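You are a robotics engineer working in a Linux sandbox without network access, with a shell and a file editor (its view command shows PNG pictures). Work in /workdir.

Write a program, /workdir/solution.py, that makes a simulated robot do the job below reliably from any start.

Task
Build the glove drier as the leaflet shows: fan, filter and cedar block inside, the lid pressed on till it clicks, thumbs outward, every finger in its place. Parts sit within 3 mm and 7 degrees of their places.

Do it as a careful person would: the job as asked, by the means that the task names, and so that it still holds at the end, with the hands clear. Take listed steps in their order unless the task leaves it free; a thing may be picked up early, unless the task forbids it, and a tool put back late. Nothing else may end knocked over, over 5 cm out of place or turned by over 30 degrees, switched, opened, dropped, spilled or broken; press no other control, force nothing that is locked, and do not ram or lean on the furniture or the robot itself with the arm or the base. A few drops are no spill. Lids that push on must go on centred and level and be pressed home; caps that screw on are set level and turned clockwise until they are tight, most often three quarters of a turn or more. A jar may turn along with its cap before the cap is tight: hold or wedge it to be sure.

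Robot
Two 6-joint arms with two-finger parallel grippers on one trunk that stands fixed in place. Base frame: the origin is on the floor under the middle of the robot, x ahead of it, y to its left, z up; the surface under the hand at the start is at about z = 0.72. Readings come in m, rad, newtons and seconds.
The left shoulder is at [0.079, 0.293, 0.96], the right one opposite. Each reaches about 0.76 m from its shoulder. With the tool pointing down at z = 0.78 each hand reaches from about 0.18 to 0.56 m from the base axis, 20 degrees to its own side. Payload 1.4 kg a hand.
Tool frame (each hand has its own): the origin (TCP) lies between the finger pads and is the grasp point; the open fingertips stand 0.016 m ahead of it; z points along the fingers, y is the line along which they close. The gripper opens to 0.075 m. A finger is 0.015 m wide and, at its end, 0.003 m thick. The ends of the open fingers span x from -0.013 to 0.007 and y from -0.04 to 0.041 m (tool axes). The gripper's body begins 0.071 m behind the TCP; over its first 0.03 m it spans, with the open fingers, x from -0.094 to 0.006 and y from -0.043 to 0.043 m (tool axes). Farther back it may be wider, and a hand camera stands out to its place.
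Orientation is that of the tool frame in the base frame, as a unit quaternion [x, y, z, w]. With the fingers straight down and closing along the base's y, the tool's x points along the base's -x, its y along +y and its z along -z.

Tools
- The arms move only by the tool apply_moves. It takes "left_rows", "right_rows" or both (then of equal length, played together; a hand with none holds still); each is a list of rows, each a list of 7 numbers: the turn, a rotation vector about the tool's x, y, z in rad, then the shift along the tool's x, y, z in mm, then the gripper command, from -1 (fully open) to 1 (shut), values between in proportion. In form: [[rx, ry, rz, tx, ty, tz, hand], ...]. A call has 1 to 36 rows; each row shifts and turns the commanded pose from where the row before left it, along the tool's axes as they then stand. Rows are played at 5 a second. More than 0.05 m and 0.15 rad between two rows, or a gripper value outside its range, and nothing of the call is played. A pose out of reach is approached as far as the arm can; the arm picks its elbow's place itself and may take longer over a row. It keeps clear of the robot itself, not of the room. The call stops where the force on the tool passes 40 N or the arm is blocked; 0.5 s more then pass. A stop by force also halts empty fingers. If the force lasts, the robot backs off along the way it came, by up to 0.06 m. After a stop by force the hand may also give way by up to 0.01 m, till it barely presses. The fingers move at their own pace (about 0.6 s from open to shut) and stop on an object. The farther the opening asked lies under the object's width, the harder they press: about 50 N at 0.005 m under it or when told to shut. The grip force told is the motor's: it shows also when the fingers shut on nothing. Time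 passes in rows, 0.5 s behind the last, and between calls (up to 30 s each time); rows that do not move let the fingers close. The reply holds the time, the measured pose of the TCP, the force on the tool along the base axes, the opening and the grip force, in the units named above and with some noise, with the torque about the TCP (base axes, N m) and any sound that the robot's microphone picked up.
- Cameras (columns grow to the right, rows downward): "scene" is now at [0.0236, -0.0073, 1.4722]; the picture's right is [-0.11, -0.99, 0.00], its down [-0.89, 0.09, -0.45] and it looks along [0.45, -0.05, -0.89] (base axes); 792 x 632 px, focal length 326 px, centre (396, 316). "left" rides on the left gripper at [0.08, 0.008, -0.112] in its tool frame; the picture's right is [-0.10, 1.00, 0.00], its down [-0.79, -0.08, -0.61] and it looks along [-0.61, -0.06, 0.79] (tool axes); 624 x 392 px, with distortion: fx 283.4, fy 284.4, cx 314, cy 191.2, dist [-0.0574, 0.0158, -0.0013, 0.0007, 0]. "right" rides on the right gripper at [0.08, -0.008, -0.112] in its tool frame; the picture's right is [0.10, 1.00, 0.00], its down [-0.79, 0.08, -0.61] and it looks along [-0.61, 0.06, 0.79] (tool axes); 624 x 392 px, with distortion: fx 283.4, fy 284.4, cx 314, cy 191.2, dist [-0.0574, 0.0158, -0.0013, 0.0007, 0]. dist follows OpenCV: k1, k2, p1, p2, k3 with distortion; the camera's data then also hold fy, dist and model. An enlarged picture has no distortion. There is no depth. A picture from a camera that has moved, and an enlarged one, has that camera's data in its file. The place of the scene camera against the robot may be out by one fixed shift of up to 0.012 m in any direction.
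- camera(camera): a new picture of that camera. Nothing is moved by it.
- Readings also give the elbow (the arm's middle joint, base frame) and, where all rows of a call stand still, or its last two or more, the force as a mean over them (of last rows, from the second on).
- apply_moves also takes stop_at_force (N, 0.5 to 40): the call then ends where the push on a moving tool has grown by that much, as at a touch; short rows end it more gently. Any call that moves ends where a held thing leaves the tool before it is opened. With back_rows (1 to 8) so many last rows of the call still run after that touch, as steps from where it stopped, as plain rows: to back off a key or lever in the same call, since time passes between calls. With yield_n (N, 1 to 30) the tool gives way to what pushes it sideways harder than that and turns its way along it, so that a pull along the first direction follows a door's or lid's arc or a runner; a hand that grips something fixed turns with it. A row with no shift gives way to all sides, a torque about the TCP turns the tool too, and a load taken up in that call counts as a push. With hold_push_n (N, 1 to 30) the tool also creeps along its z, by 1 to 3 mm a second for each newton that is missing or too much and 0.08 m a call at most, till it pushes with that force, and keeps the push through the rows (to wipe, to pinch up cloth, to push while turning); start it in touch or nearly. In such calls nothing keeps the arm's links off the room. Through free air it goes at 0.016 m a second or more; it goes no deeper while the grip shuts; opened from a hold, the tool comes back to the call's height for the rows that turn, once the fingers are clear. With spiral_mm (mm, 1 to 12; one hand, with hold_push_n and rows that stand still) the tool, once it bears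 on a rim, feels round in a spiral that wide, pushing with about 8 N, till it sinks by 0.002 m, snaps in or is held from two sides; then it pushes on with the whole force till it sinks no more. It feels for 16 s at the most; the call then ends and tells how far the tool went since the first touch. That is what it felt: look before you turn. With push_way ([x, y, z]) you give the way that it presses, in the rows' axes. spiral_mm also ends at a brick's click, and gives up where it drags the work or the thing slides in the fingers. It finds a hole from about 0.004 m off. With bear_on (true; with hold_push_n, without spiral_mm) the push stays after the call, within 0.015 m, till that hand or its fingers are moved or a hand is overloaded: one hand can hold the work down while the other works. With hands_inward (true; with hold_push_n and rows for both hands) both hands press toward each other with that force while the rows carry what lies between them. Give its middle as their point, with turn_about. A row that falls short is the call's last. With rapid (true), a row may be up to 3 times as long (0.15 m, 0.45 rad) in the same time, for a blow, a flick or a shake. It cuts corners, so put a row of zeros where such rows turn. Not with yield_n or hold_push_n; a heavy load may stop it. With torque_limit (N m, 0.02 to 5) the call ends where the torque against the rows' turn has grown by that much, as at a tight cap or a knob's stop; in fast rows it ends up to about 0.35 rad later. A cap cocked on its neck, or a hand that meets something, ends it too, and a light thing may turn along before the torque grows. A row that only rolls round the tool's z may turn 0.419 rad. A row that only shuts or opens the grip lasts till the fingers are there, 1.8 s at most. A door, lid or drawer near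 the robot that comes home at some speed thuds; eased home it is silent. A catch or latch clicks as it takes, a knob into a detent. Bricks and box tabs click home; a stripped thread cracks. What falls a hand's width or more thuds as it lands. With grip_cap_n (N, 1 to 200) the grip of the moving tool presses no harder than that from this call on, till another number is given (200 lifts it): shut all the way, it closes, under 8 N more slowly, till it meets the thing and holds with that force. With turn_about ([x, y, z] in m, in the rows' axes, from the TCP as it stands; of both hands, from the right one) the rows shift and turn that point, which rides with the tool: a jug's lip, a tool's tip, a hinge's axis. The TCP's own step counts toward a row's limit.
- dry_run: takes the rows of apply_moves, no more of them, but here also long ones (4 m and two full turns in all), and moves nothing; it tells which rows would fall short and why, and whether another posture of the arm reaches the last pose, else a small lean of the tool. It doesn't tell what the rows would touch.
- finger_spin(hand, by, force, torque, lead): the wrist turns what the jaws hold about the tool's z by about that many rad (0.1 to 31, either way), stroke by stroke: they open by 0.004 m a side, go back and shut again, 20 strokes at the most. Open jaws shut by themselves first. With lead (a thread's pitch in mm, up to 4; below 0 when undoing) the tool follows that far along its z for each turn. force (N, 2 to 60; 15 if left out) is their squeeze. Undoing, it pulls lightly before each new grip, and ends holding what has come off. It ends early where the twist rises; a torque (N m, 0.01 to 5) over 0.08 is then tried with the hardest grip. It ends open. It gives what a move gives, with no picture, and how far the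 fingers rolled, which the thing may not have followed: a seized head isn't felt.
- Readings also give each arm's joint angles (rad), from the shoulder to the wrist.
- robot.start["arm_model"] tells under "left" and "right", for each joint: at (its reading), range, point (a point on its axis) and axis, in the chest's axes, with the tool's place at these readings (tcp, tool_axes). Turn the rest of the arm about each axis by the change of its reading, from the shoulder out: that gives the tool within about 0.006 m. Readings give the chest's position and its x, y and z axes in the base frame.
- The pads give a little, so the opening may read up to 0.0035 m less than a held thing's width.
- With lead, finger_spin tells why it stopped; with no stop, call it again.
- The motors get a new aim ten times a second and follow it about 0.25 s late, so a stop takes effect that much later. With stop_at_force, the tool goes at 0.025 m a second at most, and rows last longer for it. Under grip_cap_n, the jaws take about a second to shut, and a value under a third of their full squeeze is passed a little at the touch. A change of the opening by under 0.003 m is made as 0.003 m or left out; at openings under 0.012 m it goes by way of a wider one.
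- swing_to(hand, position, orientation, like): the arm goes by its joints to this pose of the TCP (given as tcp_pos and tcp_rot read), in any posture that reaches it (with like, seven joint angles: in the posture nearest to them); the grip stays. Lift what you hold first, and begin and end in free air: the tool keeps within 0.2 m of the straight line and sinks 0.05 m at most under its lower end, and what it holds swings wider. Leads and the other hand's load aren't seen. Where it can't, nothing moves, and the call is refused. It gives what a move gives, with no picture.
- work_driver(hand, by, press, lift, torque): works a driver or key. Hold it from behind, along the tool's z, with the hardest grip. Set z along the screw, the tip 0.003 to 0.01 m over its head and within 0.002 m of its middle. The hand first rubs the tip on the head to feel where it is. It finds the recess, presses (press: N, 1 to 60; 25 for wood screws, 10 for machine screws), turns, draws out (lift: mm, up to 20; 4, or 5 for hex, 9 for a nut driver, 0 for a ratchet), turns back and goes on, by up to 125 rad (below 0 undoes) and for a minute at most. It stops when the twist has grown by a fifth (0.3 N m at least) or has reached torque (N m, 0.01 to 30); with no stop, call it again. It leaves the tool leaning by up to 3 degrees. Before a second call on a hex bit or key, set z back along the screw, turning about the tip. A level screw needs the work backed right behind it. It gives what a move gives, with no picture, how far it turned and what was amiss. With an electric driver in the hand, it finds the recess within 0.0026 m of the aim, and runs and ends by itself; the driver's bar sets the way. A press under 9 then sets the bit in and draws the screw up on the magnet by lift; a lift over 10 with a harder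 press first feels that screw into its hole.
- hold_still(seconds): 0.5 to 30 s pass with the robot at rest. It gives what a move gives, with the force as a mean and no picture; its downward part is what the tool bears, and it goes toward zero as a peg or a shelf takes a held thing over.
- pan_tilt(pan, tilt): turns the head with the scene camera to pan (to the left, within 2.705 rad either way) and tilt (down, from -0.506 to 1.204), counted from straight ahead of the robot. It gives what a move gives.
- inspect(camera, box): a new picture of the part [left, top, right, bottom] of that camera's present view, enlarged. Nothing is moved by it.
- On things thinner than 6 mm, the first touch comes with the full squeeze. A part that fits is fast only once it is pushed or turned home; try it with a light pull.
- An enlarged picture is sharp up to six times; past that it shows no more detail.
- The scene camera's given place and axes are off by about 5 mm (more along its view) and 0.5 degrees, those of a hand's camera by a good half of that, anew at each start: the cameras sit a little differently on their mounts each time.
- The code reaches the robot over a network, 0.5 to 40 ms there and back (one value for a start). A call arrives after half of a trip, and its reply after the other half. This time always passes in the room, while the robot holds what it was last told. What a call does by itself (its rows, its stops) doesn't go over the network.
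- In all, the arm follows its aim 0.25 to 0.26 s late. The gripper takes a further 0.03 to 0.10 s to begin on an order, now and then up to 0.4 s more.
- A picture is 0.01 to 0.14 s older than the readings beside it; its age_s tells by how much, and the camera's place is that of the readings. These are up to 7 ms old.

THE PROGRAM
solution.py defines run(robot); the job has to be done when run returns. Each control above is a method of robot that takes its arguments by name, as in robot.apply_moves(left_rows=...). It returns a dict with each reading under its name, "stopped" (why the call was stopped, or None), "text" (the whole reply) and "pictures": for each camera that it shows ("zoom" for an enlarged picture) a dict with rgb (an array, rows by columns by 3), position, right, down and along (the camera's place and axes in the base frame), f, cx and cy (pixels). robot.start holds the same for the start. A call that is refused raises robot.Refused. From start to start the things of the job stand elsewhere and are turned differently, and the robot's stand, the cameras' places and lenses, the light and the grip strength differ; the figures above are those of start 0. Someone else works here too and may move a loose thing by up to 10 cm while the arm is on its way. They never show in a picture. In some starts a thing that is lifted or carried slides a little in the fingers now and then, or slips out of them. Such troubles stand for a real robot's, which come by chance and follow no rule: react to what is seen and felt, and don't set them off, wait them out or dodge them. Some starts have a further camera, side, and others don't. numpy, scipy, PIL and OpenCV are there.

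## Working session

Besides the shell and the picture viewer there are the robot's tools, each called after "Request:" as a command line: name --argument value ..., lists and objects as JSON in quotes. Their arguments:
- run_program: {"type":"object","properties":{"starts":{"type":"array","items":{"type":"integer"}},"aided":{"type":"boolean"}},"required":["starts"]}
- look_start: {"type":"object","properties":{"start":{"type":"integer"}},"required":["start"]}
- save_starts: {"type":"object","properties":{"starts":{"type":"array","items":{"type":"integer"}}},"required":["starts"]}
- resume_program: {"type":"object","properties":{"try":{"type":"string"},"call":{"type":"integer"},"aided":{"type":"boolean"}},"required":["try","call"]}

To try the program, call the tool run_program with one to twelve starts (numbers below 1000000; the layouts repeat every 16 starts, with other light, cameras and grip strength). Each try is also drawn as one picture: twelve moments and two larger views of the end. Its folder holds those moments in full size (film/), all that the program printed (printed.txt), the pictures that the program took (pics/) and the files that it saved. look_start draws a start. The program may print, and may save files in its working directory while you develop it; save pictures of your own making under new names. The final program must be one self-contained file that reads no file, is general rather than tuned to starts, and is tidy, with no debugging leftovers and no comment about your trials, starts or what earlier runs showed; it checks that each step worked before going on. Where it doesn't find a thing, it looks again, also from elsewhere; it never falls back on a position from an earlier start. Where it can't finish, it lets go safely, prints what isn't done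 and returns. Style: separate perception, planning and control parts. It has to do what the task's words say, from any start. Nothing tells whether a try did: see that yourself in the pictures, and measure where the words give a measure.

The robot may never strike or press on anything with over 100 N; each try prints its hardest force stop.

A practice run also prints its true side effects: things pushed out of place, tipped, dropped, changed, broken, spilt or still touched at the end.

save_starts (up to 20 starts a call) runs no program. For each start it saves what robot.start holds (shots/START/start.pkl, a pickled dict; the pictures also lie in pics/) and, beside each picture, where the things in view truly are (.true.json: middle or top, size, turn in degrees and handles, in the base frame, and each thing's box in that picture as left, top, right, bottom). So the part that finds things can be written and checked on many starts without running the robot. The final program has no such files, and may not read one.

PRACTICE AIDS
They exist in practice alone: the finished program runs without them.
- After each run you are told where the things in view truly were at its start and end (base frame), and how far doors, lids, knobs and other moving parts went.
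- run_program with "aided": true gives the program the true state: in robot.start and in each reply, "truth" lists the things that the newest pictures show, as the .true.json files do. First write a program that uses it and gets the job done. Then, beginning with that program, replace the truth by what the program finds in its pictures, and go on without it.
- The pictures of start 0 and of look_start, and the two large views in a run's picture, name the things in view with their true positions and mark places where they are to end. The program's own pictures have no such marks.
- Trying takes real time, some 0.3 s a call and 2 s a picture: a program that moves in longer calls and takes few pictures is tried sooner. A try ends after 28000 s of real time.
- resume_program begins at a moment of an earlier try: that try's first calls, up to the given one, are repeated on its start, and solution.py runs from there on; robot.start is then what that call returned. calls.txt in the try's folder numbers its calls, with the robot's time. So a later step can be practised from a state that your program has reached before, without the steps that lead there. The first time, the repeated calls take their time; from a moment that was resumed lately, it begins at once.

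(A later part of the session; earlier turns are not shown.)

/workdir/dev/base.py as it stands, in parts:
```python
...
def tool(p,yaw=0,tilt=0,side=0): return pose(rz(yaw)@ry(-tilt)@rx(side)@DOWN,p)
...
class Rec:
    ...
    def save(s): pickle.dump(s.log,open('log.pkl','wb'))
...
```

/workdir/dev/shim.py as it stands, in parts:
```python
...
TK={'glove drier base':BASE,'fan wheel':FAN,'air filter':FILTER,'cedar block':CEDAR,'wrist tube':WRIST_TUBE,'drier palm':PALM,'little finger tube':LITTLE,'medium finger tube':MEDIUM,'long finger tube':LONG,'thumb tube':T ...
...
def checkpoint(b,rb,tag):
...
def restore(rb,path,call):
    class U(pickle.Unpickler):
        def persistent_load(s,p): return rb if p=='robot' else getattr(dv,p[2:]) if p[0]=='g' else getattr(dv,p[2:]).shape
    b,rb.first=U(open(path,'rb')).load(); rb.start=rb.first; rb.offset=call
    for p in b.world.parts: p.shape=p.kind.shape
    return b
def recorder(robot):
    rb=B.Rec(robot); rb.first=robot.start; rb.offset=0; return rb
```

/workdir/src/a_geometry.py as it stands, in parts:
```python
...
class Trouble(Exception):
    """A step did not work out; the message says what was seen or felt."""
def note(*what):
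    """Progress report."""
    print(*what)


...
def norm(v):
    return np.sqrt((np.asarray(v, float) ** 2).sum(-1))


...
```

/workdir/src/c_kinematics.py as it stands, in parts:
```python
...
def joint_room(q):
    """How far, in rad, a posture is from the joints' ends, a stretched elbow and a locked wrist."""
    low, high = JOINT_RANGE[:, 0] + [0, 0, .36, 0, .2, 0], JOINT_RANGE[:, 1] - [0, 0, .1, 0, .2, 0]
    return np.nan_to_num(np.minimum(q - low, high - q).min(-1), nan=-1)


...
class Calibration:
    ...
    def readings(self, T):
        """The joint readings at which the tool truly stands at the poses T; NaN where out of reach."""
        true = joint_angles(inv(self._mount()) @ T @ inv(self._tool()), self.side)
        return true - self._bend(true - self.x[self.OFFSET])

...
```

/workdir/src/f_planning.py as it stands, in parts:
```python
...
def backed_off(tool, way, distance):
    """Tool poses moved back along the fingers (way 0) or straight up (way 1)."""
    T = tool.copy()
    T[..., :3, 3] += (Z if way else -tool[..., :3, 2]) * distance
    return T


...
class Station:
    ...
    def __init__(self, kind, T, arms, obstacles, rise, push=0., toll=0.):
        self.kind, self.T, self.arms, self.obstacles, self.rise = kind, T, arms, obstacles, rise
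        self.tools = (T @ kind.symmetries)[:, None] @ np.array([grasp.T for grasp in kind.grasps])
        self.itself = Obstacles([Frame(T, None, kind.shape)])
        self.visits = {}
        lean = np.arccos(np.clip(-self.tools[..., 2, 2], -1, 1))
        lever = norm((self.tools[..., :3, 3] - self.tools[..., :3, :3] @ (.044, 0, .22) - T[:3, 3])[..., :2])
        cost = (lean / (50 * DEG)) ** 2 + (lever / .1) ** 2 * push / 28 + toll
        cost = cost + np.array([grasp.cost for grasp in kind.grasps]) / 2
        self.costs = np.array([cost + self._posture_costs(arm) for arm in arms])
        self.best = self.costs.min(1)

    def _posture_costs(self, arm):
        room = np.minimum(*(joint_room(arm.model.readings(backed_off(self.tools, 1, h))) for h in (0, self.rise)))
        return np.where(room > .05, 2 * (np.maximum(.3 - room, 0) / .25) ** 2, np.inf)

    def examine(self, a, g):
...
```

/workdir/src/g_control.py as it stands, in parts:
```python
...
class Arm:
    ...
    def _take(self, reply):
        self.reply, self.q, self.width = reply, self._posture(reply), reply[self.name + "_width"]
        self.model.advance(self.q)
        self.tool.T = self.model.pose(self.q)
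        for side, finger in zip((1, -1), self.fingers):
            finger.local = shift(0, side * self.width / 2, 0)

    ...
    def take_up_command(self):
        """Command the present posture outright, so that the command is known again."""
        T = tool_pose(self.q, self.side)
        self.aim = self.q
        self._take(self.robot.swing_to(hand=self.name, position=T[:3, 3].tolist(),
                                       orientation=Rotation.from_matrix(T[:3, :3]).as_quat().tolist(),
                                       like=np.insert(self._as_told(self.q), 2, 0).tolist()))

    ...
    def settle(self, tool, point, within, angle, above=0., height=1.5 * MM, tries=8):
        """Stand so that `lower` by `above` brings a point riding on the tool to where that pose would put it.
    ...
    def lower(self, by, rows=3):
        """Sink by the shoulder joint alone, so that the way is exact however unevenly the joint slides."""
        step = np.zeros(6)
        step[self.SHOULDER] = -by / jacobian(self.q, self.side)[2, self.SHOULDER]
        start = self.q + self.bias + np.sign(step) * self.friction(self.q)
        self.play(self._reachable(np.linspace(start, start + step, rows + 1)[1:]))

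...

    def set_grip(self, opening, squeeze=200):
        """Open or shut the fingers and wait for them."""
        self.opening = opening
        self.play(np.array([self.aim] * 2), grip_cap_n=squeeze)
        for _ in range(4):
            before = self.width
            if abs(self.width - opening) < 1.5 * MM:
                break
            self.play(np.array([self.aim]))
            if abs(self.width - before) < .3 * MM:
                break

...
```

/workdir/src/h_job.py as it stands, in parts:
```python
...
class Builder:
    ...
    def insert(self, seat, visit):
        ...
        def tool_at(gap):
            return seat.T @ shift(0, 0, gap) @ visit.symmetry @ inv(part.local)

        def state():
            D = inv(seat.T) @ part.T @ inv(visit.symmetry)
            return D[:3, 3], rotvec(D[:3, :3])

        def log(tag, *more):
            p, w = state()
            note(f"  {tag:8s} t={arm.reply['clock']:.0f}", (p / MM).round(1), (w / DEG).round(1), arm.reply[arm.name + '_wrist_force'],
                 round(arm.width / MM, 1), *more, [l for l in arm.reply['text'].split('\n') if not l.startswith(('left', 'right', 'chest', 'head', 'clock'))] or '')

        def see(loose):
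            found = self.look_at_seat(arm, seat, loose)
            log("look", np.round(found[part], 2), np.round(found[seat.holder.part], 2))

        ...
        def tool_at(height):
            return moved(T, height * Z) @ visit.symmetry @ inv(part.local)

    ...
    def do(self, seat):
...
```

```bash
cd /workdir; cat src/h_job.py dev/shim.py dev/dv.py dev/sol_insert.py dev/p1.py dev/base.py; ls runs
```

```text
# ======================================================================================
# The job
# ======================================================================================

class Builder:
    def __init__(self, robot):
        self.robot, self.world = robot, World()
        self.arms = [Arm(robot, name) for name in SIDES]
        self.base_seat, self.steps = leaflet_steps()

    @property
    def base(self):
        return self.base_seat.part

    def obstacles(self, arm):
        others = [body for other in self.arms if other is not arm for body in other.hand()]
        return Obstacles([body for body in self.world.bodies() if body is not arm.held] + others)

    def park(self, arm):
        arm.opening = OPEN
        arm.travel(arm.rest, self.obstacles(arm))

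    def calibrate(self, arm):
        """Learn where the camera sits on the gripper, and how the arm differs from its readings."""
        for k, (x, y, z, yaw, lean) in enumerate([(-.13, .08, .17, -.3, .1), (-.04, .1, .19, -.5, .6),
                                                  (-.12, .28, .15, 1., .1), (-.11, .2, .15, -1.3, .15)]):
            R = rot(Y * -lean) @ rot(Z * yaw * arm.side) @ DOWNWARD
            q = arm.model.readings(pose(R, carry(self.world.mat.T, (x, y * arm.side, z))))
            if joint_room(q) < .03:
                continue
            arm.travel(q, self.obstacles(arm))
            if k == 0:
                views = [(arm.picture(), arm.width)]
                arm.set_grip(25 * MM)
                views.append((arm.picture(carry(arm.tool.T, box(.02, .03, (-.04, .02)))), arm.width))
                locate_eye(arm, views)
                arm.set_grip(OPEN)
            look(self.world, arm)
        self.park(arm)

    def pick(self, part, visit):
        arm, grasp = visit.arm, visit.grasp
        part.T = part.T @ visit.symmetry
        arm.opening = visit.opening
        arm.travel(arm.posture_for(backed_off(part.T @ grasp.T, visit.way, visit.STAND_OFF)), self.obstacles(arm))
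        share, count = look(self.world, arm, corners_of(part), [self.world.loose_prior(part)])[part]
        if share < .45:
            raise Trouble(f"the {part.name} isn't where it was")
        tool = part.T @ grasp.T
        arm.glide(backed_off(tool, visit.way, 28 * MM))
        arm.settle(backed_off(tool, visit.way, 28 * MM), np.zeros(3), 2 * MM, 2 * DEG, height=5 * MM, tries=3)
        arm.glide(backed_off(tool, visit.way, 1 * MM), 6 * MM)
        ok = arm.settle(tool, np.zeros(3), 1.2 * MM, 1.2 * DEG)
        look(self.world, arm, corners_of(part), [self.world.loose_prior(part, 1 * MM, 1 * DEG)])
        note("  at grasp", ok, (twist(part.T @ grasp.T, arm.tool.T) * 1000).round(1))
        tool = part.T @ grasp.T
        arm.set_grip(0, part.kind.squeeze)
        note("  shut", round(arm.width * 1000, 1), (twist(tool, arm.tool.T) * 1000).round(1))
        if not -4.5 * MM < arm.width - grasp.width < 2.5 * MM:
            raise Trouble(f"the fingers shut to {arm.width / MM:.0f} mm on the {part.name}")
        off = twist(tool, arm.tool.T) * [1, 0, 1, 0, 1, 0]
        part.parent, part.local, arm.held = arm.tool, inv(twisted(grasp.T, off)), part
        look(self.world, arm, corners_of(part), [self.in_hand_prior(arm)])
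        arm.glide(moved(arm.tool.T, 25 * MM * Z), 6 * MM)
        look(self.world, arm, corners_of(part), [self.in_hand_prior(arm)])

    def in_hand_prior(self, arm, loose=1.):
        return Prior(arm.held, np.array([1.5, .7, 1.5]) * MM * loose, np.array([1, 2.5, 1]) * DEG * loose,
                     arm.tool.T[:3, :3], inv(arm.held.local)[:3, 3])

    def look_at_seat(self, arm, seat, loose=1.):
        part, holder = arm.held, seat.holder.part
        priors = [self.in_hand_prior(arm, loose), Prior(self.base, (MM, MM, .1 * MM), (.02 * DEG, .02 * DEG, .4 * DEG))]
        if holder is not self.base:
            priors.append(Prior(holder, .3 * MM, .3 * DEG))
        focus = np.vstack([corners_of(part), carry(seat.T, box(.02, .02, (-.005, .02)))])
        return look(self.world, arm, focus, priors)

    def insert(self, seat, visit):
        arm, part, kind = visit.arm, visit.arm.held, seat.kind

        def tool_at(gap):
            return seat.T @ shift(0, 0, gap) @ visit.symmetry @ inv(part.local)

        def state():
            D = inv(seat.T) @ part.T @ inv(visit.symmetry)
            return D[:3, 3], rotvec(D[:3, :3])

        def log(tag, *more):
            p, w = state()
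            note(f"  {tag:8s} t={arm.reply['clock']:.0f}", (p / MM).round(1), (w / DEG).round(1), arm.reply[arm.name + '_wrist_force'],
                 round(arm.width / MM, 1), *more, [l for l in arm.reply['text'].split('\n') if not l.startswith(('left', 'right', 'chest', 'head', 'clock'))] or '')

        def see(loose):
            found = self.look_at_seat(arm, seat, loose)
            log("look", np.round(found[part], 2), np.round(found[seat.holder.part], 2))

        arm.travel(arm.posture_for(tool_at(kind.sinks + 15 * MM)), self.obstacles(arm))
        log("arrive")
        see(1.)
        arm.glide(tool_at(kind.sinks + 4 * MM), 4 * MM)
        log("glide")
        for attempt in range(8):
            t0 = len(arm.robot.log)
            ok = arm.settle(tool_at(kind.sinks), part.local[:3, 3], 1 * MM, .8 * DEG, 3.5 * MM)
            see(.3)
            ok = arm.settle(tool_at(kind.sinks), part.local[:3, 3], .35 * MM, .8 * DEG, 3.5 * MM, 2 * MM, 14)
            log("settle", ok, len(arm.robot.log) - t0 - 2)
            arm.lower(state()[0][2] - kind.sinks + 5 * MM)
            log("lower", (arm.lead * 1000).round())
            see(.3)
            if state()[0][2] < kind.sinks - 2 * MM:
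                break
            arm.lower(-4 * MM)
        else:
            raise Trouble("can't enter")
        force, last = 0., state()[0][2]
        for _ in range(40):
            gap = state()[0][2]
            arm.bear(tool_at(gap - 2.5 * MM), -seat.T[:3, 2] * force, part.T[:3, 3])
            log("bear", round(force, 1))
            gained = gap - state()[0][2]
            if gained < .8 * MM:
                if force >= kind.push:
                    break
                force = min(force * 1.4 + 1.5, kind.push)
            elif gained > 3 * MM:
                force *= .6
        see(.5)
        arm.bear(arm.tool.T, np.zeros(3), part.T[:3, 3], rows=3)
        log("relax")
        see(.5)
        self.let_go(visit)
        part.T = part.T @ inv(visit.symmetry)
        part.hang_from(seat.holder.part)
        seat.part = part
        found = look(self.world, arm, corners_of(part), [Prior(part, 1 * MM, 1 * DEG), Prior(self.base, (MM, MM, .1 * MM), (.02 * DEG, .02 * DEG, .4 * DEG))])
        note("  seated", (twist(seat.T, part.T) * 1000).round(1), found[part])

    def let_go(self, visit):
        arm, part = visit.arm, visit.arm.held
        part.hang_from(None)
        arm.held = None
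        arm.set_grip(min(visit.opening, visit.grasp.width + 10 * MM))
        arm.glide(backed_off(arm.tool.T, visit.way, visit.STAND_OFF), 6 * MM)

    def set_down(self, T, visit):
        """Stand the held part on the mat."""
        arm, part = visit.arm, visit.arm.held

        def tool_at(height):
            return moved(T, height * Z) @ visit.symmetry @ inv(part.local)

        arm.travel(arm.posture_for(tool_at(20 * MM)), self.obstacles(arm))
        look(self.world, arm, corners_of(part), [self.in_hand_prior(arm)])
        arm.glide(tool_at(5 * MM), 4 * MM)
        arm.settle(tool_at(3 * MM), part.local[:3, 3], 3 * MM, .8 * DEG)
        arm.glide(tool_at(-1.5 * MM), 2 * MM, False)
        self.let_go(visit)

    def do(self, seat):
        used = [step.part for step in self.steps]
        parts = sorted((part for part in self.world.parts if part.kind is seat.kind and part not in used), key=lambda part: -part.middle[1])
        while seat.part is None:
            for part in parts:
                cost, leg = plan_transfer(self.world, self.arms, part, seat)
                if leg:
                    break
            first, stop, second = leg
            note(seat.name, first.arm.name, "cost", round(cost, 2), "stop" if stop is not None else "", "grasp z", first.grasp.T[:3, 2].round(2), "y", first.grasp.T[:3, 1].round(2), first.opening, first.way, second.opening, second.way)
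            self.pick(part, first)
            if stop is None:
                self.insert(seat, second)
            else:
                self.set_down(stop, second)
            self.park(first.arm)
# dev harness: logging, overlay pictures, truth-based world
import sys; sys.path.insert(0,'/workdir/dev')
import dv,os,traceback
from dv import *
LOG=open('log.txt','a',buffering=1)
dv.note=lambda *a:print(*a,file=LOG)
_look=dv.look; _pic=Arm.picture; PICS=[]; N=[0]
def pic(self,points=None):
    v=_pic(self,points); PICS.append(v); return v
Arm.picture=pic
def look2(world,arm,focus=None,priors=()):
    PICS.clear(); T0=arm.tool.T; t=time.time(); r=_look(world,arm,focus,priors); N[0]+=1
    os.makedirs('ov',exist_ok=True); tr=[world.mat]+world.parts
    show(sheet([draw(v,tr,world.bodies()+arm.hand(),most=160) for v in PICS],2),f'ov/{N[0]:03d}.jpg')
    a=np.array(list(r.values())); dv.note(f'    [look {N[0]} {arm.name}] tool',(twist(T0,arm.tool.T)*1000).round(1),'agree',round(a[:,0]@a[:,1]/a[:,1].sum(),2),*[f'{p.frame.name}{(p.offset()*1000).round(1)}' for p in priors[:1]],f'{time.time()-t:.1f}s')
    return r
dv.look=look2
TK={'glove drier base':BASE,'fan wheel':FAN,'air filter':FILTER,'cedar block':CEDAR,'wrist tube':WRIST_TUBE,'drier palm':PALM,'little finger tube':LITTLE,'medium finger tube':MEDIUM,'long finger tube':LONG,'thumb tube':THUMB}
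def true_world(b,s):
    w=b.world; T=truth(s); w.mat.T=shift(*T[0]['centre'][:2],.729)
    for t in T:
        k=TK[t['name']]; R=rot(Z*(t['yaw']+(90 if k in(BASE,FILTER) else -90))*DEG); w.parts.append(Part(k,pose(R,np.array(t['centre'])-R@k.shape.centre)))
    b.base_seat.part=w.parts[0]; w.parts.append(Part(LID,moved(w.mat.T,(-.156,0,.0072))))
    w.fixtures.append(Frame(None,w.mat,block((215,400),(-200,240),(-9,250),WHITE),'leaflet'))
def scene_fit(b,rb):
    rb.pan_tilt(pan=0.,tilt=1.05); w=b.world; tiles=[]
    v=B.View(rb.camera(camera='scene')['pictures']['scene'])
    uv=v.proj(np.array([[x,y,z] for x in (.16,.70) for y in (-.62,.58) for z in (.72,.80)])); lo=np.maximum(uv.min(0).astype(int),0); hi=np.minimum(uv.max(0),(792,632))
    for y in range(lo[1],int(hi[1])-10,105):
        for x in range(lo[0],int(hi[0])-10,132): x=int(min(x,660)); tiles.append(B.View(rb.inspect(camera='scene',box=[x,y,x+132,y+105])['pictures']['zoom']))
    v=conv(B.stitch(tiles)); sm=v.shrunk(4); p=Prior(v.frame,.012,.01); W=[w.mat,w.table]+w.parts; st=[w.mat,b.base]
    search([(sm,st,W)],p,grid((.03,.003),(.03,.003),0,0,0,(.015,.005))); fit([(sm,st,W)],[p]); fit([(v,st,W)],[p],(4,2,1.3))
    for q in w.parts[1:]:
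        p=Prior(q,(.008,.008,.0001),(.001,.001,.05))
        if q.kind is LID: search([(sm,[q],W)],p,grid((.05,.003),(.05,.003),0,0,0,(.12,.03)))
        fit([(v,[q],W)],[p])
    return v

def checkpoint(b,rb,tag):
    "pickle the builder, to resume from this call"
    import io
    class P(pickle.Pickler):
        def persistent_id(s,o):
            if o is rb: return 'robot'
            if isinstance(o,(Kind,Shape)):
                for k,v in vars(dv).items():
                    if v is o: return 'g:'+k
                    if isinstance(v,Kind) and v.shape is o: return 's:'+k
    with open(f'ck_{tag}.pkl','wb') as f: P(f).dump((b,rb.first))
    dv.note('CHECKPOINT',tag,'call',rb.offset+len(rb.log)-1)
def restore(rb,path,call):
    class U(pickle.Unpickler):
        def persistent_load(s,p): return rb if p=='robot' else getattr(dv,p[2:]) if p[0]=='g' else getattr(dv,p[2:]).shape
    b,rb.first=U(open(path,'rb')).load(); rb.start=rb.first; rb.offset=call
    for p in b.world.parts: p.shape=p.kind.shape
    return b
def recorder(robot):
    rb=B.Rec(robot); rb.first=robot.start; rb.offset=0; return rb
# dev helper: exec the src modules into one namespace, plus drawing helpers
import glob,pickle,json,time,sys
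sys.path.insert(0,'/workdir/dev')
import base as B
for _f in sorted(glob.glob('/workdir/src/*.py')): exec(compile(open(_f).read(),_f,'exec'))
np.set_printoptions(precision=4,suppress=True,linewidth=170)
show=B.show
def conv(v): return View(v.img,v.f,v.c,Frame(v.T.copy()))
def draw(view,bodies,scene,s=1,gamma=.75,most=400,img=None):
    im=(255*(view.image/255.)**gamma).astype(np.uint8) if img is None else img
    if s!=1 and img is None: im=cv2.resize(im,None,fx=s,fy=s,interpolation=cv2.INTER_CUBIC if s>1 else cv2.INTER_AREA)
    o=Outline(view,bodies,scene,most)
    if len(o):
        _,off,cl=o.match(1.5)
        for p,a,c in zip(view.project(o.world()),off,cl):
            cv2.circle(im,tuple((((p+.5)*s-.5)*16).round().astype(int)),14,(0,255,0) if c>0 and abs(a)<1.5 else (255,0,0),-1,cv2.LINE_AA,4)
    return im
def sheet(ims,cols,w=None):
    H=max(i.shape[0] for i in ims); W=max(i.shape[1] for i in ims)
    ims=[np.pad(i,((0,H-i.shape[0]),(0,W-i.shape[1]),(0,0))) for i in ims]; ims+=[ims[0]*0]*(-len(ims)%cols)
    im=np.vstack([np.hstack(ims[k:k+cols]) for k in range(0,len(ims),cols)])
    return im if w is None else cv2.resize(im,None,fx=w/im.shape[1],fy=w/im.shape[1],interpolation=cv2.INTER_AREA)
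KIND={'glove drier base':'base','fan wheel':'fan','air filter':'filter','cedar block':'cedar','wrist tube':'wrist','drier palm':'palm','little finger tube':'little','medium finger tube':'medium','long finger tube':'long','thumb tube':'thumb'}
def truth(s): return json.load(open(f'/workdir/shots/{s}/pics/000_scene.true.json'))['things']
import sys; sys.path.insert(0,'/workdir/dev')
from shim import *
def run(robot):
    rb=recorder(robot)
    try:
        b=Builder(rb); true_world(b,0)
        for arm in b.arms: b.park(arm)
        scene_fit(b,rb)
        for arm in b.arms: b.calibrate(arm); dv.note('eye',arm.eye.local[:3,3],'bias',arm.bias,'fr',arm.roughness)
        for k,seat in enumerate(b.steps[:13]): checkpoint(b,rb,k); b.do(seat)
    except Exception: dv.note(traceback.format_exc())
    finally: rb.save()
from shim import *
class Fake:
    start=pickle.load(open('/workdir/shots/0/start.pkl','rb'))
b=Builder(Fake); true_world(b,0); print(len(HAND_POINTS))
for seat in b.steps[:13]:
    used=[s.part for s in b.steps]; t=time.time()
    plans=[(plan_transfer(b.world,b.arms,p,seat),p) for p in b.world.parts if p.kind is seat.kind and p not in used]
    (cost,(f,stop,s)),part=min(plans,key=lambda p:p[0][0]); t1=time.time()
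    tool=seat.T@s.symmetry@s.grasp.T
    print(seat.name,f.arm.name,[round(p[0][0],2) for p in plans],stop is not None,'z',f.grasp.T[:3,2].round(2),f.opening,f.way,s.opening,s.way,f.arm.model.readings(tool).round(2),round(t1-t,2),end=' ')
    f.arm.q=f.arm.rest; print(len(plan_path(f.arm,f.arm.posture_for(backed_off(part.T@f.symmetry@f.grasp.T,f.way,.045)),b.obstacles(f.arm),f.opening)),round(time.time()-t1,2))
    part.T=seat.T; seat.part=part
import numpy as np, cv2, pickle, json, time
from scipy.spatial.transform import Rotation
np.set_printoptions(precision=4,suppress=True,linewidth=170)
def unit(v):
    v=np.asarray(v,float); return v/np.linalg.norm(v,axis=-1,keepdims=True)
def rot(v): return cv2.Rodrigues(np.asarray(v,float))[0]
def rotvec(R): return Rotation.from_matrix(R).as_rotvec()
def pose(R=None,p=(0,0,0)):
    T=np.eye(4); T[:3,3]=p
    if R is not None: T[:3,:3]=R
    return T
def inv(T): return pose(T[:3,:3].T,-T[:3,:3].T@T[:3,3])
def ap(T,P): return np.asarray(P)@T[:3,:3].T+T[:3,3]
def rx(a): return rot([a,0,0])
def ry(a): return rot([0,a,0])
def rz(a): return rot([0,0,a])
DOWN=np.diag([-1.,1,-1])
SIDE={'left':1,'right':-1}
LIM=np.array([[-2.58,2.58],[-1.53,2.05],[.035,3.05],[-1.535,1.535],[.035,3.1],[-2.059,2.059]])
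def q_of(r,h):
    q=np.delete(np.array(r[h+'_joint angles'],float),2)
    if h=='left': q[[0,4,5]]*=-1; q[4]+=np.pi
    return q
def q_to(q,h):
    q=np.array(q,float)
    if h=='left': q[[0,4,5]]*=-1; q[4]+=np.pi
    return np.insert(q,2,0).tolist()
def tcp_of(r,h): return pose(Rotation.from_quat(r[h+'_tcp_rot']).as_matrix(),r[h+'_tcp_pos'])
def frames(q,h):
    T=pose(rz(q[0]),(.06,.3*SIDE[h],.96)); F=[T]
    for R,p in ((ry(q[1]),(.02,0,0)),(ry(q[2]-np.pi/2),(0,0,.264)),(ry(q[3]-np.pi/2),(.245,0,.06)),(rx(np.pi/2-q[4]),(0,0,-.074)),(DOWN@rz(q[5]),(0,0,0)),(None,(.044,0,.1663))):
        T=T@pose(R,p); F.append(T)
    return F
AX=np.array([[0,0,1.],[0,1,0],[0,1,0],[0,1,0],[-1,0,0],[0,0,1]])
def fk(q,h): return frames(q,h)[-1]
def jac(q,h):
    F=frames(q,h); J=np.zeros((6,6))
    for i in range(6):
        a=F[i][:3,:3]@AX[i]; J[:3,i]=np.cross(a,F[6][:3,3]-F[i][:3,3]); J[3:,i]=a
    return J
def ik(T,h):
    W=ap(T,(-.044,0,-.1663))-(.06,.3*SIDE[h],.96)
    q1=np.arctan2(W[1],W[0]); R=rz(-q1)@T[:3,:3]; z=R[:,2]
    q5=np.pi/2-np.arcsin(np.clip(z[1],-1,1)); pitch=np.arctan2(-z[0],-z[2])
    x=np.hypot(W[0],W[1])-.02+.074*np.sin(pitch); y=W[2]+.074*np.cos(pitch)
    a,b,d=.264,np.hypot(.245,.06),np.hypot(x,y)
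    if d>=a+b or d<.03: return None
    q2=np.arctan2(x,y)-np.arccos((a*a+d*d-b*b)/(2*a*d))
    q3=np.pi-np.arccos((a*a+b*b-d*d)/(2*a*b))+np.arctan2(.06,.245)
    q4=pitch-q2-q3+np.pi
    M=(ry(pitch)@rx(np.pi/2-q5)@DOWN).T@R
    q=np.array([q1,q2,q3,q4,q5,np.arctan2(M[1,0],M[0,0])])
    return q if (q>LIM[:,0]).all() and (q<LIM[:,1]).all() else None
def tool(p,yaw=0,tilt=0,side=0): return pose(rz(yaw)@ry(-tilt)@rx(side)@DOWN,p)
class View:
    def __init__(s,d,img=None):
        R=np.array([d['right'],d['down'],d['along']],float).T; u,_,vt=np.linalg.svd(R)
        s.T=pose(u@vt,d['position']); s.f=d['f']; s.c=np.array([d['cx']-.5,d['cy']-.5]); s.img=d['rgb'] if img is None else img
    def proj(s,P):
        Q=ap(inv(s.T),P); return s.f*Q[...,:2]/Q[...,2:]+s.c
    def ray(s,uv):
        uv=(np.asarray(uv,float)-s.c)/s.f
        return np.concatenate([uv,np.ones(uv.shape[:-1]+(1,))],-1)@s.T[:3,:3].T
    def at_z(s,uv,z):
        d=s.ray(uv); return s.T[:3,3]+d*((z-s.T[2,3])/d[...,2:])
def load(run,n,cam='zoom'):
    import glob
    d=glob.glob(f'/workdir/runs/{run:03d}_*')[0] if isinstance(run,int) else run
    return View(json.load(open(f'{d}/pics/{n:03d}_{cam}.json')),cv2.imread(f'{d}/pics/{n:03d}_{cam}.png')[...,::-1].copy())
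class Rec:
    "robot wrapper that records all calls (no images)"
    def __init__(s,robot):
        s.r=robot; s.start=robot.start; s.Refused=robot.Refused; s.log=[('start',{},s.strip(robot.start))]; s.last=dict(robot.start)
    def strip(s,r): return {k:({c:{a:b for a,b in p.items() if a!='rgb'} for c,p in v.items()} if k=='pictures' else v) for k,v in r.items()}
    def __getattr__(s,name):
        def f(**k):
            try: r=getattr(s.r,name)(**k)
            except s.Refused as e:
                s.log.append((name,k,{'refused':str(e)})); raise
            s.log.append((name,k,s.strip(r))); s.last.update(r); return r
        return f
    def save(s): pickle.dump(s.log,open('log.pkl','wb'))
def getlog(run):
    import glob
    return pickle.load(open(glob.glob(f'/workdir/runs/{run:03d}_*')[0]+'/log.pkl','rb'))
def rows_between(Ts,g):
    rows=[]
    for A,B in zip(Ts,Ts[1:]):
        D=inv(A)@B; rows.append([*map(float,rotvec(D[:3,:3])),*map(float,D[:3,3]*1000),g])
    return rows
def interp(A,B,n):
    w=rotvec(A[:3,:3].T@B[:3,:3])
    return [pose(A[:3,:3]@rot(w*t),A[:3,3]+(B[:3,3]-A[:3,3])*t) for t in np.linspace(0,1,n+1)]
def goto(rb,h,T,g=-1,step=.035,still=1,**k):
    A=tcp_of(rb.last,h); n=int(max(np.linalg.norm(T[:3,3]-A[:3,3])/step,np.linalg.norm(rotvec(A[:3,:3].T@T[:3,:3]))/.13))+1
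    rows=rows_between(interp(A,T,n),g)+[[0,0,0,0,0,0,g]]*still
    for i in range(0,len(rows),36): r=rb.apply_moves(**{h+'_rows':rows[i:i+36]},**k)
    return r
def swing(rb,h,T):
    return rb.swing_to(hand=h,position=T[:3,3].tolist(),orientation=Rotation.from_matrix(T[:3,:3]).as_quat().tolist())
def stitch(vs):
    "tiles with one focal length and one camera pose -> one View"
    import copy
    c=np.max([v.c for v in vs],0); offs=[np.round(c-v.c).astype(int) for v in vs]
    W,H=np.max([o+v.img.shape[1::-1] for o,v in zip(offs,vs)],0); img=np.zeros((H,W,3),np.uint8)
    for o,v in zip(offs,vs): img[o[1]:o[1]+v.img.shape[0],o[0]:o[0]+v.img.shape[1]]=v.img
    out=copy.copy(vs[0]); out.img=img; out.c=c; return out
def mosaic(d):
    import glob
    return stitch([load(d,int(f.split('/')[-1][:3])) for f in sorted(glob.glob(d+'/pics/*_zoom.png'))])
def show(img,name='/tmp/a.png',s=1):
    if s!=1: img=cv2.resize(img,None,fx=s,fy=s,interpolation=cv2.INTER_AREA if s<1 else cv2.INTER_CUBIC)
    cv2.imwrite(name,np.ascontiguousarray(img[...,::-1]))
def goj(rb,h,q,g=-1,still=1,**k):
    q0=q_of(rb.last,h); n=1
    while True:
        rows=rows_between([fk(q0+(q-q0)*t,h) for t in np.linspace(0,1,n+1)],g); a=np.array(rows)
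        if np.linalg.norm(a[:,:3],axis=1).max()<.14 and np.linalg.norm(a[:,3:6],axis=1).max()<40: break
        n+=1
    rows+=[[0,0,0,0,0,0,g]]*still
    for i in range(0,len(rows),36): r=rb.apply_moves(**{h+'_rows':rows[i:i+36]},**k)
    return r
def scene_tiles(rb):
    v=View(rb.camera(camera='scene')['pictures']['scene'])
    uv=v.proj(np.array([[x,y,z] for x in (.16,.70) for y in (-.62,.58) for z in (.72,.80)]))
    lo=np.maximum(uv.min(0).astype(int),0); hi=np.minimum(uv.max(0),(792,632))
    for y in range(lo[1],int(hi[1])-10,105):
        for x in range(lo[0],int(hi[0])-10,132):
            x=int(min(x,660)); rb.inspect(camera='scene',box=[x,y,x+132,y+105])
    return v
def park(h): return np.array([.45*SIDE[h],-.15,1.8,1.48,np.pi/2,.1*SIDE[h]])
class Run:
    "a recorded run: .log, .view(i) by log index, .reading(i) latest readings at i"
    def __init__(s,run):
        import glob
        s.d=glob.glob(f'/workdir/runs/{run:03d}_*')[0] if isinstance(run,int) else run
        s.log=pickle.load(open(s.d+'/log.pkl','rb'))
        fs=sorted((f for f in glob.glob(s.d+'/pics/*.png') if '/000_' not in f),key=lambda f:int(f.split('/')[-1].split('_')[0]))
        s.ids=[i for i,l in enumerate(s.log) if i and l[2].get('pictures')]; assert len(fs)==len(s.ids),(len(fs),len(s.ids)); s.f=dict(zip(s.ids,fs))
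    def view(s,i): return View(list(s.log[i][2]['pictures'].values())[0],cv2.imread(s.f[i])[...,::-1].copy())
    def reading(s,i): return [l[2] for l in s.log[:i+1] if 'clock' in l[2]][-1]
002_start0
003_start0
004_start0
004_start13
004_start3
005_start0
006_start0
007_start16
008_start0
009_start0
010_start0
011_start0
012_start0
013_start0
```

View /workdir/start0/pics/000_scene.png

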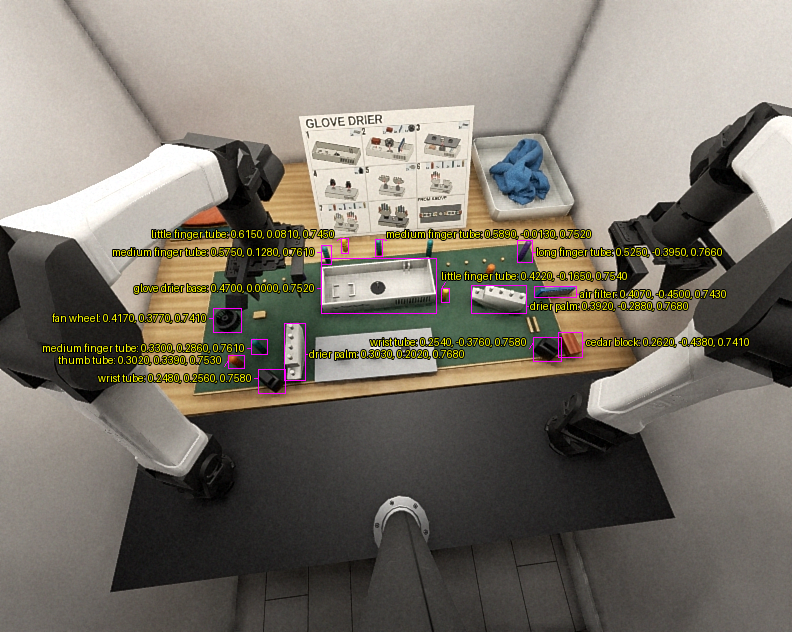

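```bash
cd /workdir; cat runs/011_start0/log.txt | cut -c1-200 | head -90; ls runs/011_start0 runs/011_start0/ov | head -60
```

```text
    [look 1 left] tool [-1.   3.   1.  -6.5  8.2 17. ] agree 0.87 1.1s
    [look 2 left] tool [ 1.5 -1.9 -1.4  1.6  3.8 10.6] agree 0.9 0.7s
    [look 3 left] tool [ 2.5  0.9  0.5  5.5 10.2  1.5] agree 0.92 0.8s
    [look 4 left] tool [ 1.2  0.6 -0.5  3.3 -3.9 -2.2] agree 0.86 0.9s
eye [ 0.0855  0.0071 -0.1125] bias [ 0.0001 -0.0022 -0.0002 -0.0017  0.      0.0007] fr [1.106  0.9398 0.9032 1.067  1.0812 1.036 ]
    [look 5 right] tool [-0.5 -8.8  1.1 21.7 47.5  9.5] agree 0.9 1.0s
    [look 6 right] tool [ 1.1  3.6 -0.2 -8.5  4.9 -5.3] agree 0.92 0.8s
    [look 7 right] tool [ 2.2 -0.6  1.1 -6.7  3.7 -0.1] agree 0.82 0.7s
    [look 8 right] tool [ 0.7 -1.3 -0.7 -0.9 -6.3  2.2] agree 0.86 0.8s
eye [ 0.0807 -0.0061 -0.1145] bias [-0.0006 -0.0009 -0.0012 -0.0003 -0.0003 -0.0003] fr [0.8948 0.9675 1.0229 0.9635 1.1699 1.0138]
CHECKPOINT 0 call 40
cedar block right cost 2.62  grasp z [ 0.38  0.   -0.92] y [0. 1. 0.] 0.068 0 0.068 0
    [look 9 right] tool [ 0.3  2.3  1.3 -3.3  6.7  0.5] agree 0.76 cedar block[-0.  -0.7 -0.7 -7.1  1.9 -3.5] 1.0s
    [look 10 right] tool [-0.   0.3  0.6 -3.3  1.8 -1. ] agree 0.73 cedar block[ 0.3 -0.1 -0.   3.2 -2.8  0.3] 1.0s
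  at grasp True [-1.   0.6  0.1 -6.4 -7.8  3. ]
  shut 49.0 [-1.1  0.5  0.2 -6.  -7.9  4.1]
    [look 11 right] tool [ 0.1  0.1  0.  -0.6  0.4 -0.8] agree 0.71 cedar block[ 0.2  0.1 -0.4  1.8 -1.1 -4.6] 0.9s
    [look 12 right] tool [-0.8  0.2 -0.  -0.9 -0.3  0.8] agree 0.74 cedar block[ -0.4  -0.1   0.7   3.4 -11.5   1.8] 0.9s
  arrive   t=76 [-6.8 -3.5  9.8] [-1.1  1.  -0.3] [-4.2, -5.2, 0.1] 49.0 
    [look 13 right] tool [ 0.4 -0.3 -0.4  1.1  7.9 -1.3] agree 0.76 cedar block[-0.1  0.   0.3 -0.   2.9 -2.2] 1.1s
  look     t=76 [-7.7 -3.3  9.8] [-1.2  1.7 -0. ] [-4.2, -5.2, 0.1] 49.0 [  0.68 280.  ] [  0.78 222.  ] 
  glide    t=78 [-2.9  0.7  9.5] [-0.3  0.4 -0.1] [5.2, 5.3, -1.4] 49.0 
    [look 14 right] tool [-0.2 -0.6  0.2  0.7  0.5 -0. ] agree 0.75 cedar block[-0.   0.   0.1  0.1 -0.9 -0.1] 1.0s
  look     t=83 [ 1.8  1.4 12.2] [-0.2 -0.7 -0.3] [1.3, 1.6, -0.6] 49.0 [  0.64 280.  ] [  0.8 298. ] 
  settle   t=86 [0.6 0.6 9.6] [-0.3 -0.5 -0.2] [1.9, 2.5, -0.8] 49.0 True 9 
  lower    t=87 [-0.  -0.2  5.9] [-0.4 -0.4 -0.2] [-2.5, -3.0, 4.3] 49.0 [-0. 47. -9.  9. -0. -1.] 
    [look 15 right] tool [-0.6  0.4 -0.8 -1.4 -1.2 -1.3] agree 0.77 cedar block[ 0.   0.  -0.  -0.3 -0.3  0.3] 1.3s
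  look     t=87 [0.3 0.3 7. ] [-0.4 -0.5  0. ] [-2.5, -3.0, 4.3] 49.0 [  0.72 264.  ] [  0.79 266.  ] 
    [look 16 right] tool [ 0.1  0.1  0.2 -0.4  1.3 -1.2] agree 0.76 cedar block[-0.1 -0.   0.  -0.5  0.  -0.1] 1.1s
  look     t=94 [ 0.4  1.7 12.2] [ 0.5 -0.8  0.1] [0.7, 0.6, -0.5] 49.0 [  0.65 280.  ] [  0.81 293.  ] 
  settle   t=100 [ 0.7  0.9 10.6] [ 0.2 -0.8 -0. ] [3.0, 4.1, -1.2] 49.0 True 13 
  lower    t=101 [1.  1.4 6.2] [ 0.2 -0.8 -0. ] [-2.3, -1.9, 4.2] 49.0 [-0. 40. -1. 10.  2. -0.] 
    [look 17 right] tool [-0.9 -0.5 -0.3 -0.1 -1.3  0.9] agree 0.76 cedar block[-0.   0.  -0.1 -0.9  1.1  0.1] 1.4s
  look     t=101 [1.8 1.1 6.8] [ 0.3 -0.8  0. ] [-2.3, -1.9, 4.2] 49.0 [  0.67 278.  ] [  0.79 264.  ] 
    [look 18 right] tool [-0.1 -0.2 -0.2 -0.1  1.4 -0.2] agree 0.74 cedar block[ 0.  -0.  -0.1 -0.2  1.3 -0.2] 1.4s
  look     t=104 [ 1.2  0.4 13.1] [ 0.2 -0.5 -0.1] [-0.3, -0.9, -1.2] 49.0 [  0.63 280.  ] [  0.78 295.  ] 
  settle   t=114 [ 0.7  0.7 10.8] [-0.5  0.2 -0.1] [0.5, 0.2, 0.6] 49.0 True 14 
  lower    t=115 [0.6 0.5 6.5] [-0.6  0.3 -0.2] [1.7, 1.6, 5.8] 49.0 [-1. 41.  5.  3. -0. -2.] 
    [look 19 right] tool [ 0.1 -0.2 -0.3 -0.2 -0.1 -0.4] agree 0.76 cedar block[-0.  -0.  -0.1 -1.3  2.7  0.9] 1.6s
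  look     t=115 [-0.   0.   6.8] [-0.5  0.5 -0. ] [1.7, 1.6, 5.8] 49.0 [  0.71 276.  ] [  0.79 269.  ] 
    [look 20 right] tool [ 0.3 -0.1  0.4 -0.7  1.  -0.2] agree 0.74 cedar block[ 0.   0.  -0.  -0.1 -1.2 -0.5] 1.2s
  look     t=117 [ 0.5  0.5 11.8] [-0.2  0.1 -0. ] [4.7, 4.2, -0.7] 49.0 [  0.61 280.  ] [  0.78 288.  ] 
  settle   t=119 [0.4 0.7 9.9] [-0.1  0.  -0. ] [-0.5, -1.4, -1.5] 49.0 True 2 
  lower    t=120 [-0.6 -0.   6.5] [-0.3  0.3 -0. ] [-1.5, -0.7, 3.9] 49.0 [ 0. 39. -1.  2.  2.  0.] 
    [look 21 right] tool [-0.1 -0.3 -0.2  0.9  0.2 -0.5] agree 0.78 cedar block[-0.1 -0.  -0.  -1.1  7.4  0.6] 1.3s
  look     t=120 [-0.5 -0.3  6.8] [-0.3  0.7  0.1] [-1.5, -0.7, 3.9] 49.0 [  0.76 280.  ] [  0.79 265.  ] 
    [look 22 right] tool [-1.3  0.2 -0.9 -2.3 -0.9  0.7] agree 0.75 cedar block[-0.1 -0.  -0.1  0.5 -0.7 -1.1] 1.3s
  look     t=128 [ 0.8  0.9 14. ] [ 0.3 -0.2  0.1] [-1.8, -3.7, -0.1] 49.0 [  0.62 282.  ] [  0.8 294. ] 
  settle   t=135 [0.2 0.4 9.8] [ 0.2 -0.1  0.1] [2.4, 3.0, -1.2] 49.0 True 17 
  lower    t=136 [-0.4 -0.7  7.7] [-0. -0.  0.] [-4.1, -4.0, 3.1] 49.0 [-1. 45. -8.  6. -2. -0.] 
    [look 23 right] tool [ 0.4  0.1  0.4  0.8 -0.  -1.2] agree 0.77 cedar block[-0.1  0.  -0.   0.4  2.7 -0.3] 1.5s
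  look     t=136 [-0.7 -0.4  7.2] [-0.1  0.1  0.2] [-4.1, -4.0, 3.1] 49.0 [  0.69 280.  ] [  0.78 263.  ] 
    [look 24 right] tool [ 0.6 -0.4  1.2  1.4  2.1 -0.3] agree 0.78 cedar block[ 0.   0.  -0.   0.4 -4.2 -0.6] 1.4s
  look     t=144 [-0.9 -0.6  7.3] [-0.  -0.3  0.1] [3.0, 2.8, -1.3] 49.0 [  0.74 280.  ] [  0.77 262.  ] 
  settle   t=154 [ 0.8  1.  11.8] [ 0.6 -0.9  0.1] [1.1, 1.2, 0.3] 49.0 True 20 
  lower    t=155 [-1.1 -1.   5.7] [ 0.1 -0.4  0.1] [-4.8, -5.3, 4.7] 49.0 [ 0. 41.  1. -2. -0. -0.] 
    [look 25 right] tool [-0.3  0.4 -1.2 -0.2 -0.4 -0.8] agree 0.78 cedar block[ 0.1  0.  -0.1  0.5 -2.7 -0.3] 1.5s
  look     t=155 [-1.2 -0.6  7.1] [ 0.1 -0.6  0.1] [-4.8, -5.3, 4.7] 49.0 [  0.76 278.  ] [  0.74 256.  ] 
    [look 26 right] tool [ 0.3  0.1 -0.  -1.8  1.6 -0.8] agree 0.75 cedar block[-0.   0.   0.1  0.2 -2.4 -0.7] 1.4s
  look     t=163 [ 0.2  1.3 10.7] [ 0.1 -0.5  0.1] [-0.8, -2.4, -2.5] 49.0 [  0.66 278.  ] [  0.77 279.  ] 
  settle   t=168 [ 0.6  0.7 10.2] [-0.3 -0.6  0. ] [-0.7, -0.5, 0.6] 49.0 True 13 
  lower    t=169 [-0.2 -0.2  6.9] [-0.5 -0.4  0. ] [-0.7, -0.6, 5.9] 49.0 [-0. 44. -1.  2.  0.  0.] 
    [look 27 right] tool [-0.2 -0.7 -0.2  1.9 -0.5  0.2] agree 0.77 cedar block[-0.  -0.  -0.1 -0.2  6.   0.1] 1.7s
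  look     t=169 [-0.5 -1.1  7.3] [-0.6 -0.   0.1] [-0.7, -0.6, 5.9] 49.0 [  0.72 280.  ] [  0.78 261.  ] 
    [look 28 right] tool [-0.3  0.4 -0.1 -1.3 -0.6  0.2] agree 0.75 cedar block[-0.   0.   0.1 -0.2 -2.3  0.1] 1.8s
  look     t=171 [ 2.2  1.4 10.6] [ 0.1 -0.8 -0.1] [2.0, 2.8, 0.1] 49.0 [  0.62 276.  ] [  0.79 286.  ] 
  settle   t=177 [ 0.6  0.4 10.5] [ 0.1 -0.7 -0. ] [4.5, 5.7, -1.0] 49.0 True 8 
  lower    t=178 [-1.2 -1.6  6.9] [-0.2 -0.4 -0. ] [-3.8, -3.5, 2.7] 49.0 [  0.  45. -12.   4.  -0.   0.] 
    [look 29 right] tool [-0.1  0.2 -0.1 -0.1  0.4 -0.2] agree 0.75 cedar block[-0.  -0.  -0.2  0.1  4.9  0.5] 1.7s
  look     t=178 [-1.6 -1.6  7.2] [-0.2 -0.1  0.1] [-3.8, -3.5, 2.7] 49.0 [  0.71 276.  ] [  0.73 246.  ] 
Traceback (most recent call last):
  File "solution.py", line 10, in run
    for k,seat in enumerate(b.steps[:13]): checkpoint(b,rb,k); b.do(seat)
                                                               ~~~~^^^^^^
  File "/workdir/src/h_job.py", line 173, in do
    self.insert(seat, second)
    ~~~~~~~~~~~^^^^^^^^^^^^^^
  File "/workdir/src/h_job.py", line 116, in insert
    raise Trouble("can't enter")
dv.Trouble: can't enter

runs/011_start0:
calls.txt
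ck_0.pkl
film
film.png
log.pkl
log.txt
ov
pics
printed.txt
solution.py

runs/011_start0/ov:
001.jpg
002.jpg
003.jpg
004.jpg
005.jpg
006.jpg
007.jpg
008.jpg
009.jpg
010.jpg
011.jpg
012.jpg
013.jpg
014.jpg
015.jpg
016.jpg
017.jpg
018.jpg
019.jpg
020.jpg
021.jpg
022.jpg
023.jpg
024.jpg
025.jpg
026.jpg
027.jpg
028.jpg
029.jpg
```

```bash
cd /workdir; python - <<'E'
import re
s=open('src/f_planning.py').read()
s=s.replace('''        self.costs = np.array([cost + self._posture_costs(arm) for arm in arms])''','''        self.costs = np.array([cost + self._posture_costs(arm, 1 if push else .5) for arm in arms])''')
s=s.replace('''    def _posture_costs(self, arm):
        room = np.minimum(*(joint_room(arm.model.readings(backed_off(self.tools, 1, h))) for h in (0, self.rise)))
        return np.where(room > .05, 2 * (np.maximum(.3 - room, 0) / .25) ** 2, np.inf)
''','''    def _posture_costs(self, arm, care):
        """Postures near a joint's end cost more, and so does a stretched elbow, which is unsteady."""
        q = np.array([arm.model.readings(backed_off(self.tools, 1, height)) for height in (0, self.rise)])
        room, stretch = joint_room(q).min(0), np.maximum(1.5 - q[..., 2].min(0), 0)
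        return np.where(room > .05, 2 * (np.maximum(.3 - room, 0) / .25) ** 2 + care * (stretch / .4) ** 2, np.inf)
''')
open('src/f_planning.py','w').write(s)
E
mkdir -p /tmp/w; cd /tmp/w; cp /workdir/dev/p1.py .; sed -i '1i import sys; sys.path.insert(0,"/workdir/dev")' p1.py; python p1.py
```

```text
1171
cedar block right [np.float64(4.3)] False z [ 0.61  0.   -0.79] 0.068 0 0.068 0 [0.85 1.08 1.13 0.46 2.04 0.73] 0.47 15 0.02
filter right [np.float64(0.33)] False z [ 0.26  0.   -0.97] 0.026000000000000002 0 0.026000000000000002 0 [0.49 0.89 1.41 0.61 1.69 0.48] 0.03 13 0.01
fan left [np.float64(1.24)] False z [-0.38  0.   -0.92] 0.07400000000000001 0 0.07400000000000001 0 [-0.64  0.94  1.35  0.46  1.53 -0.1 ] 0.79 16 0.01
lid left [np.float64(0.92)] False z [-0.27  0.27 -0.92] 0.046 0 0.046 0 [-0.62  0.88  1.31  0.57  1.63  0.15] 0.14 17 0.01
left wrist tube right [np.float64(3.68), np.float64(3.61)] False z [ 0.   -0.61 -0.79] 0.048 1 0.048 0 [ 0.64  0.98  1.12  0.61  1.06 -0.82] 0.53 24 0.16
right wrist tube left [np.float64(5.76)] True z [ 0.   -0.13 -0.99] 0.034999999999999996 0 0.048 0 [-0.64  1.11  0.84  1.12  1.68 -2.22] 2.3 11 0.01
left palm left [np.float64(1.55), np.float64(4.22)] False z [ 0.   -0.38 -0.92] 0.046 1 0.046 0 [-0.46  0.73  1.25  0.98  1.92  1.07] 0.07 13 0.01
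right palm right [np.float64(2.13)] False z [ 0.   -0.26 -0.97] 0.046 0 0.046 0 [0.33 0.68 1.42 0.96 1.32 1.92] 0.03 17 0.01
left thumb left [np.float64(1.05)] False z [-0.13  0.   -0.99] 0.036000000000000004 0 0.036000000000000004 0 [-0.24  0.62  1.42  1.07  1.7  -1.81] 0.76 10 0.01
left little finger right [np.float64(inf), np.float64(3.84)] False z [-0.71  0.   -0.71] 0.02 0 0.033 0 [ 0.67  0.52  1.59  0.25  1.49 -0.08] 3.83 20 0.02
left ring finger left [np.float64(2.81), np.float64(9.47), np.float64(3.05)] False z [-0.5   0.   -0.87] 0.034 0 0.034 0 [-0.44  0.67  1.15  1.08  2.04  1.07] 8.86 21 0.02
left index finger left [np.float64(9.09), np.float64(1.53)] False z [-0.5   0.   -0.87] 0.034 0 0.034 0 [-0.43  0.4   1.6   0.62  1.62  0.08] 3.47 17 0.02
left middle finger left [np.float64(2.9), np.float64(6.06)] False z [-0.5   0.   -0.87] 0.034 0 0.034 0 [-0.4   0.63  1.17  1.12  2.05  1.12] 4.33 16 0.01
```

```bash
cd /workdir; python - <<'E'
s=open('src/g_control.py').read()
s=s.replace('''    def set_grip(self''','''    def seek(self, way, force, width, rows=3):
        """Push along a way of the room and feel round in a spiral till the held part sinks."""
        row = [0.] * 6 + [float(1 - 2 * self.opening / OPEN)]
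        self._take(self.robot.apply_moves(**{self.name + "_rows": [row] * rows}, hold_push_n=force, spiral_mm=width / MM,
                                          push_way=(way @ self.tool.T[:3, :3]).tolist()))

    def set_grip(self''')
open('src/g_control.py','w').write(s)
s=open('src/h_job.py').read()
a=s.index('        for attempt in range(8):\n'); b=s.index('        force, last = 0.')
s=s[:a]+'''        ok = arm.settle(tool_at(kind.sinks), part.local[:3, 3], 1 * MM, .8 * DEG, 5 * MM, 3 * MM)
        see(.3)
        ok = arm.settle(tool_at(kind.sinks), part.local[:3, 3], .5 * MM, .8 * DEG, 5 * MM, 3 * MM, 10)
        log("settle", ok)
        arm.lower(state()[0][2] - kind.sinks + 6 * MM)
        log("lower", (arm.lead * 1000).round())
        see(.3)
        if state()[0][2] > kind.sinks - 2.5 * MM:
            arm.seek(-seat.T[:3, 2], 10, 4 * MM)
            log("seek")
            see(.5)
            arm.take_up_command()
            log("sync")
            if state()[0][2] > kind.sinks - 2.5 * MM:
                raise Trouble("can't enter")
'''+s[b:]
open('src/h_job.py','w').write(s)
s=open('dev/shim.py').read()
s=s.replace('''    return r
dv.look=look2''','''    tru=arm.robot.last.get('truth')
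    if tru and priors:
        tru=tru['things'] if isinstance(tru,dict) else tru
        p=priors[0].frame; c=[t for t in tru if TK.get(t['name']) is getattr(p,'kind',0)]
        if c: t=min(c,key=lambda t:norm(t['centre']-p.middle)); dv.note('       est-true',((p.middle-t['centre'])*1000).round(1),'true',t['centre'],t.get('yaw'),t.get('size'))
    return r
dv.look=look2''')
open('dev/shim.py','w').write(s)
E
cat > solution.py <<'E'
import sys; sys.path.insert(0,'/workdir/dev')
from shim import *
def run(robot):
    rb=recorder(robot)
    try:
        b=restore(rb,'/workdir/runs/011_start0/ck_0.pkl',40)
        for k,seat in enumerate(b.steps[:13]): checkpoint(b,rb,k); b.do(seat)
    except Exception: dv.note(traceback.format_exc())
    finally: rb.save()
E
head -c 1500 shots/0/pics/000_scene.true.json
```

```text
{"time_s": 0.0, "things": [{"name": "glove drier base", "centre": [0.47, 0.0, 0.752], "size": [0.28, 0.11, 0.046], "yaw": -90.0, "tilt": 0, "foot_top_z": [0.729, 0.775], "box": [321, 258, 436, 313]}, {"name": "fan wheel", "centre": [0.417, 0.377, 0.741], "size": [0.056, 0.056, 0.024], "yaw": 118.0, "tilt": 0, "foot_top_z": [0.729, 0.753], "box": [213, 308, 241, 332]}, {"name": "air filter", "centre": [0.407, -0.45, 0.743], "size": [0.008, 0.101, 0.03], "yaw": -176.0, "tilt": 9, "foot_top_z": [0.72, 0.765], "box": [534, 286, 576, 297]}, {"name": "cedar block", "centre": [0.262, -0.438, 0.741], "size": [0.05, 0.03, 0.024], "yaw": -174.0, "tilt": 0, "foot_top_z": [0.729, 0.753], "box": [558, 332, 582, 357]}, {"name": "wrist tube", "centre": [0.248, 0.256, 0.758], "size": [0.044, 0.03, 0.058], "yaw": 47.0, "tilt": 0, "foot_top_z": [0.729, 0.787], "box": [258, 369, 285, 393]}, {"name": "drier palm", "centre": [0.303, 0.202, 0.768], "size": [0.123, 0.028, 0.078], "yaw":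 180.0, "tilt": 0, "foot_top_z": [0.729, 0.807], "box": [284, 323, 305, 380]}, {"name": "little finger tube", "centre": [0.615, 0.081, 0.745], "size": [0.015, 0.015, 0.05], "yaw": -97.0, "tilt": 0, "foot_top_z": [0.72, 0.77], "box": [341, 238, 348, 253]}, {"name": "medium finger tube", "centre": [0.33, 0.286, 0.761], "size": [0.016, 0.016, 0.064], "yaw": 118.0, "tilt": 0, "foot_top_z": [0.729, 0.793], "box": [251, 339, 267, 354]}, {"name": "long finger tube", "centre": [0.525, 0.195, 0.766], "size": [0.016, 0.016, 0.
```

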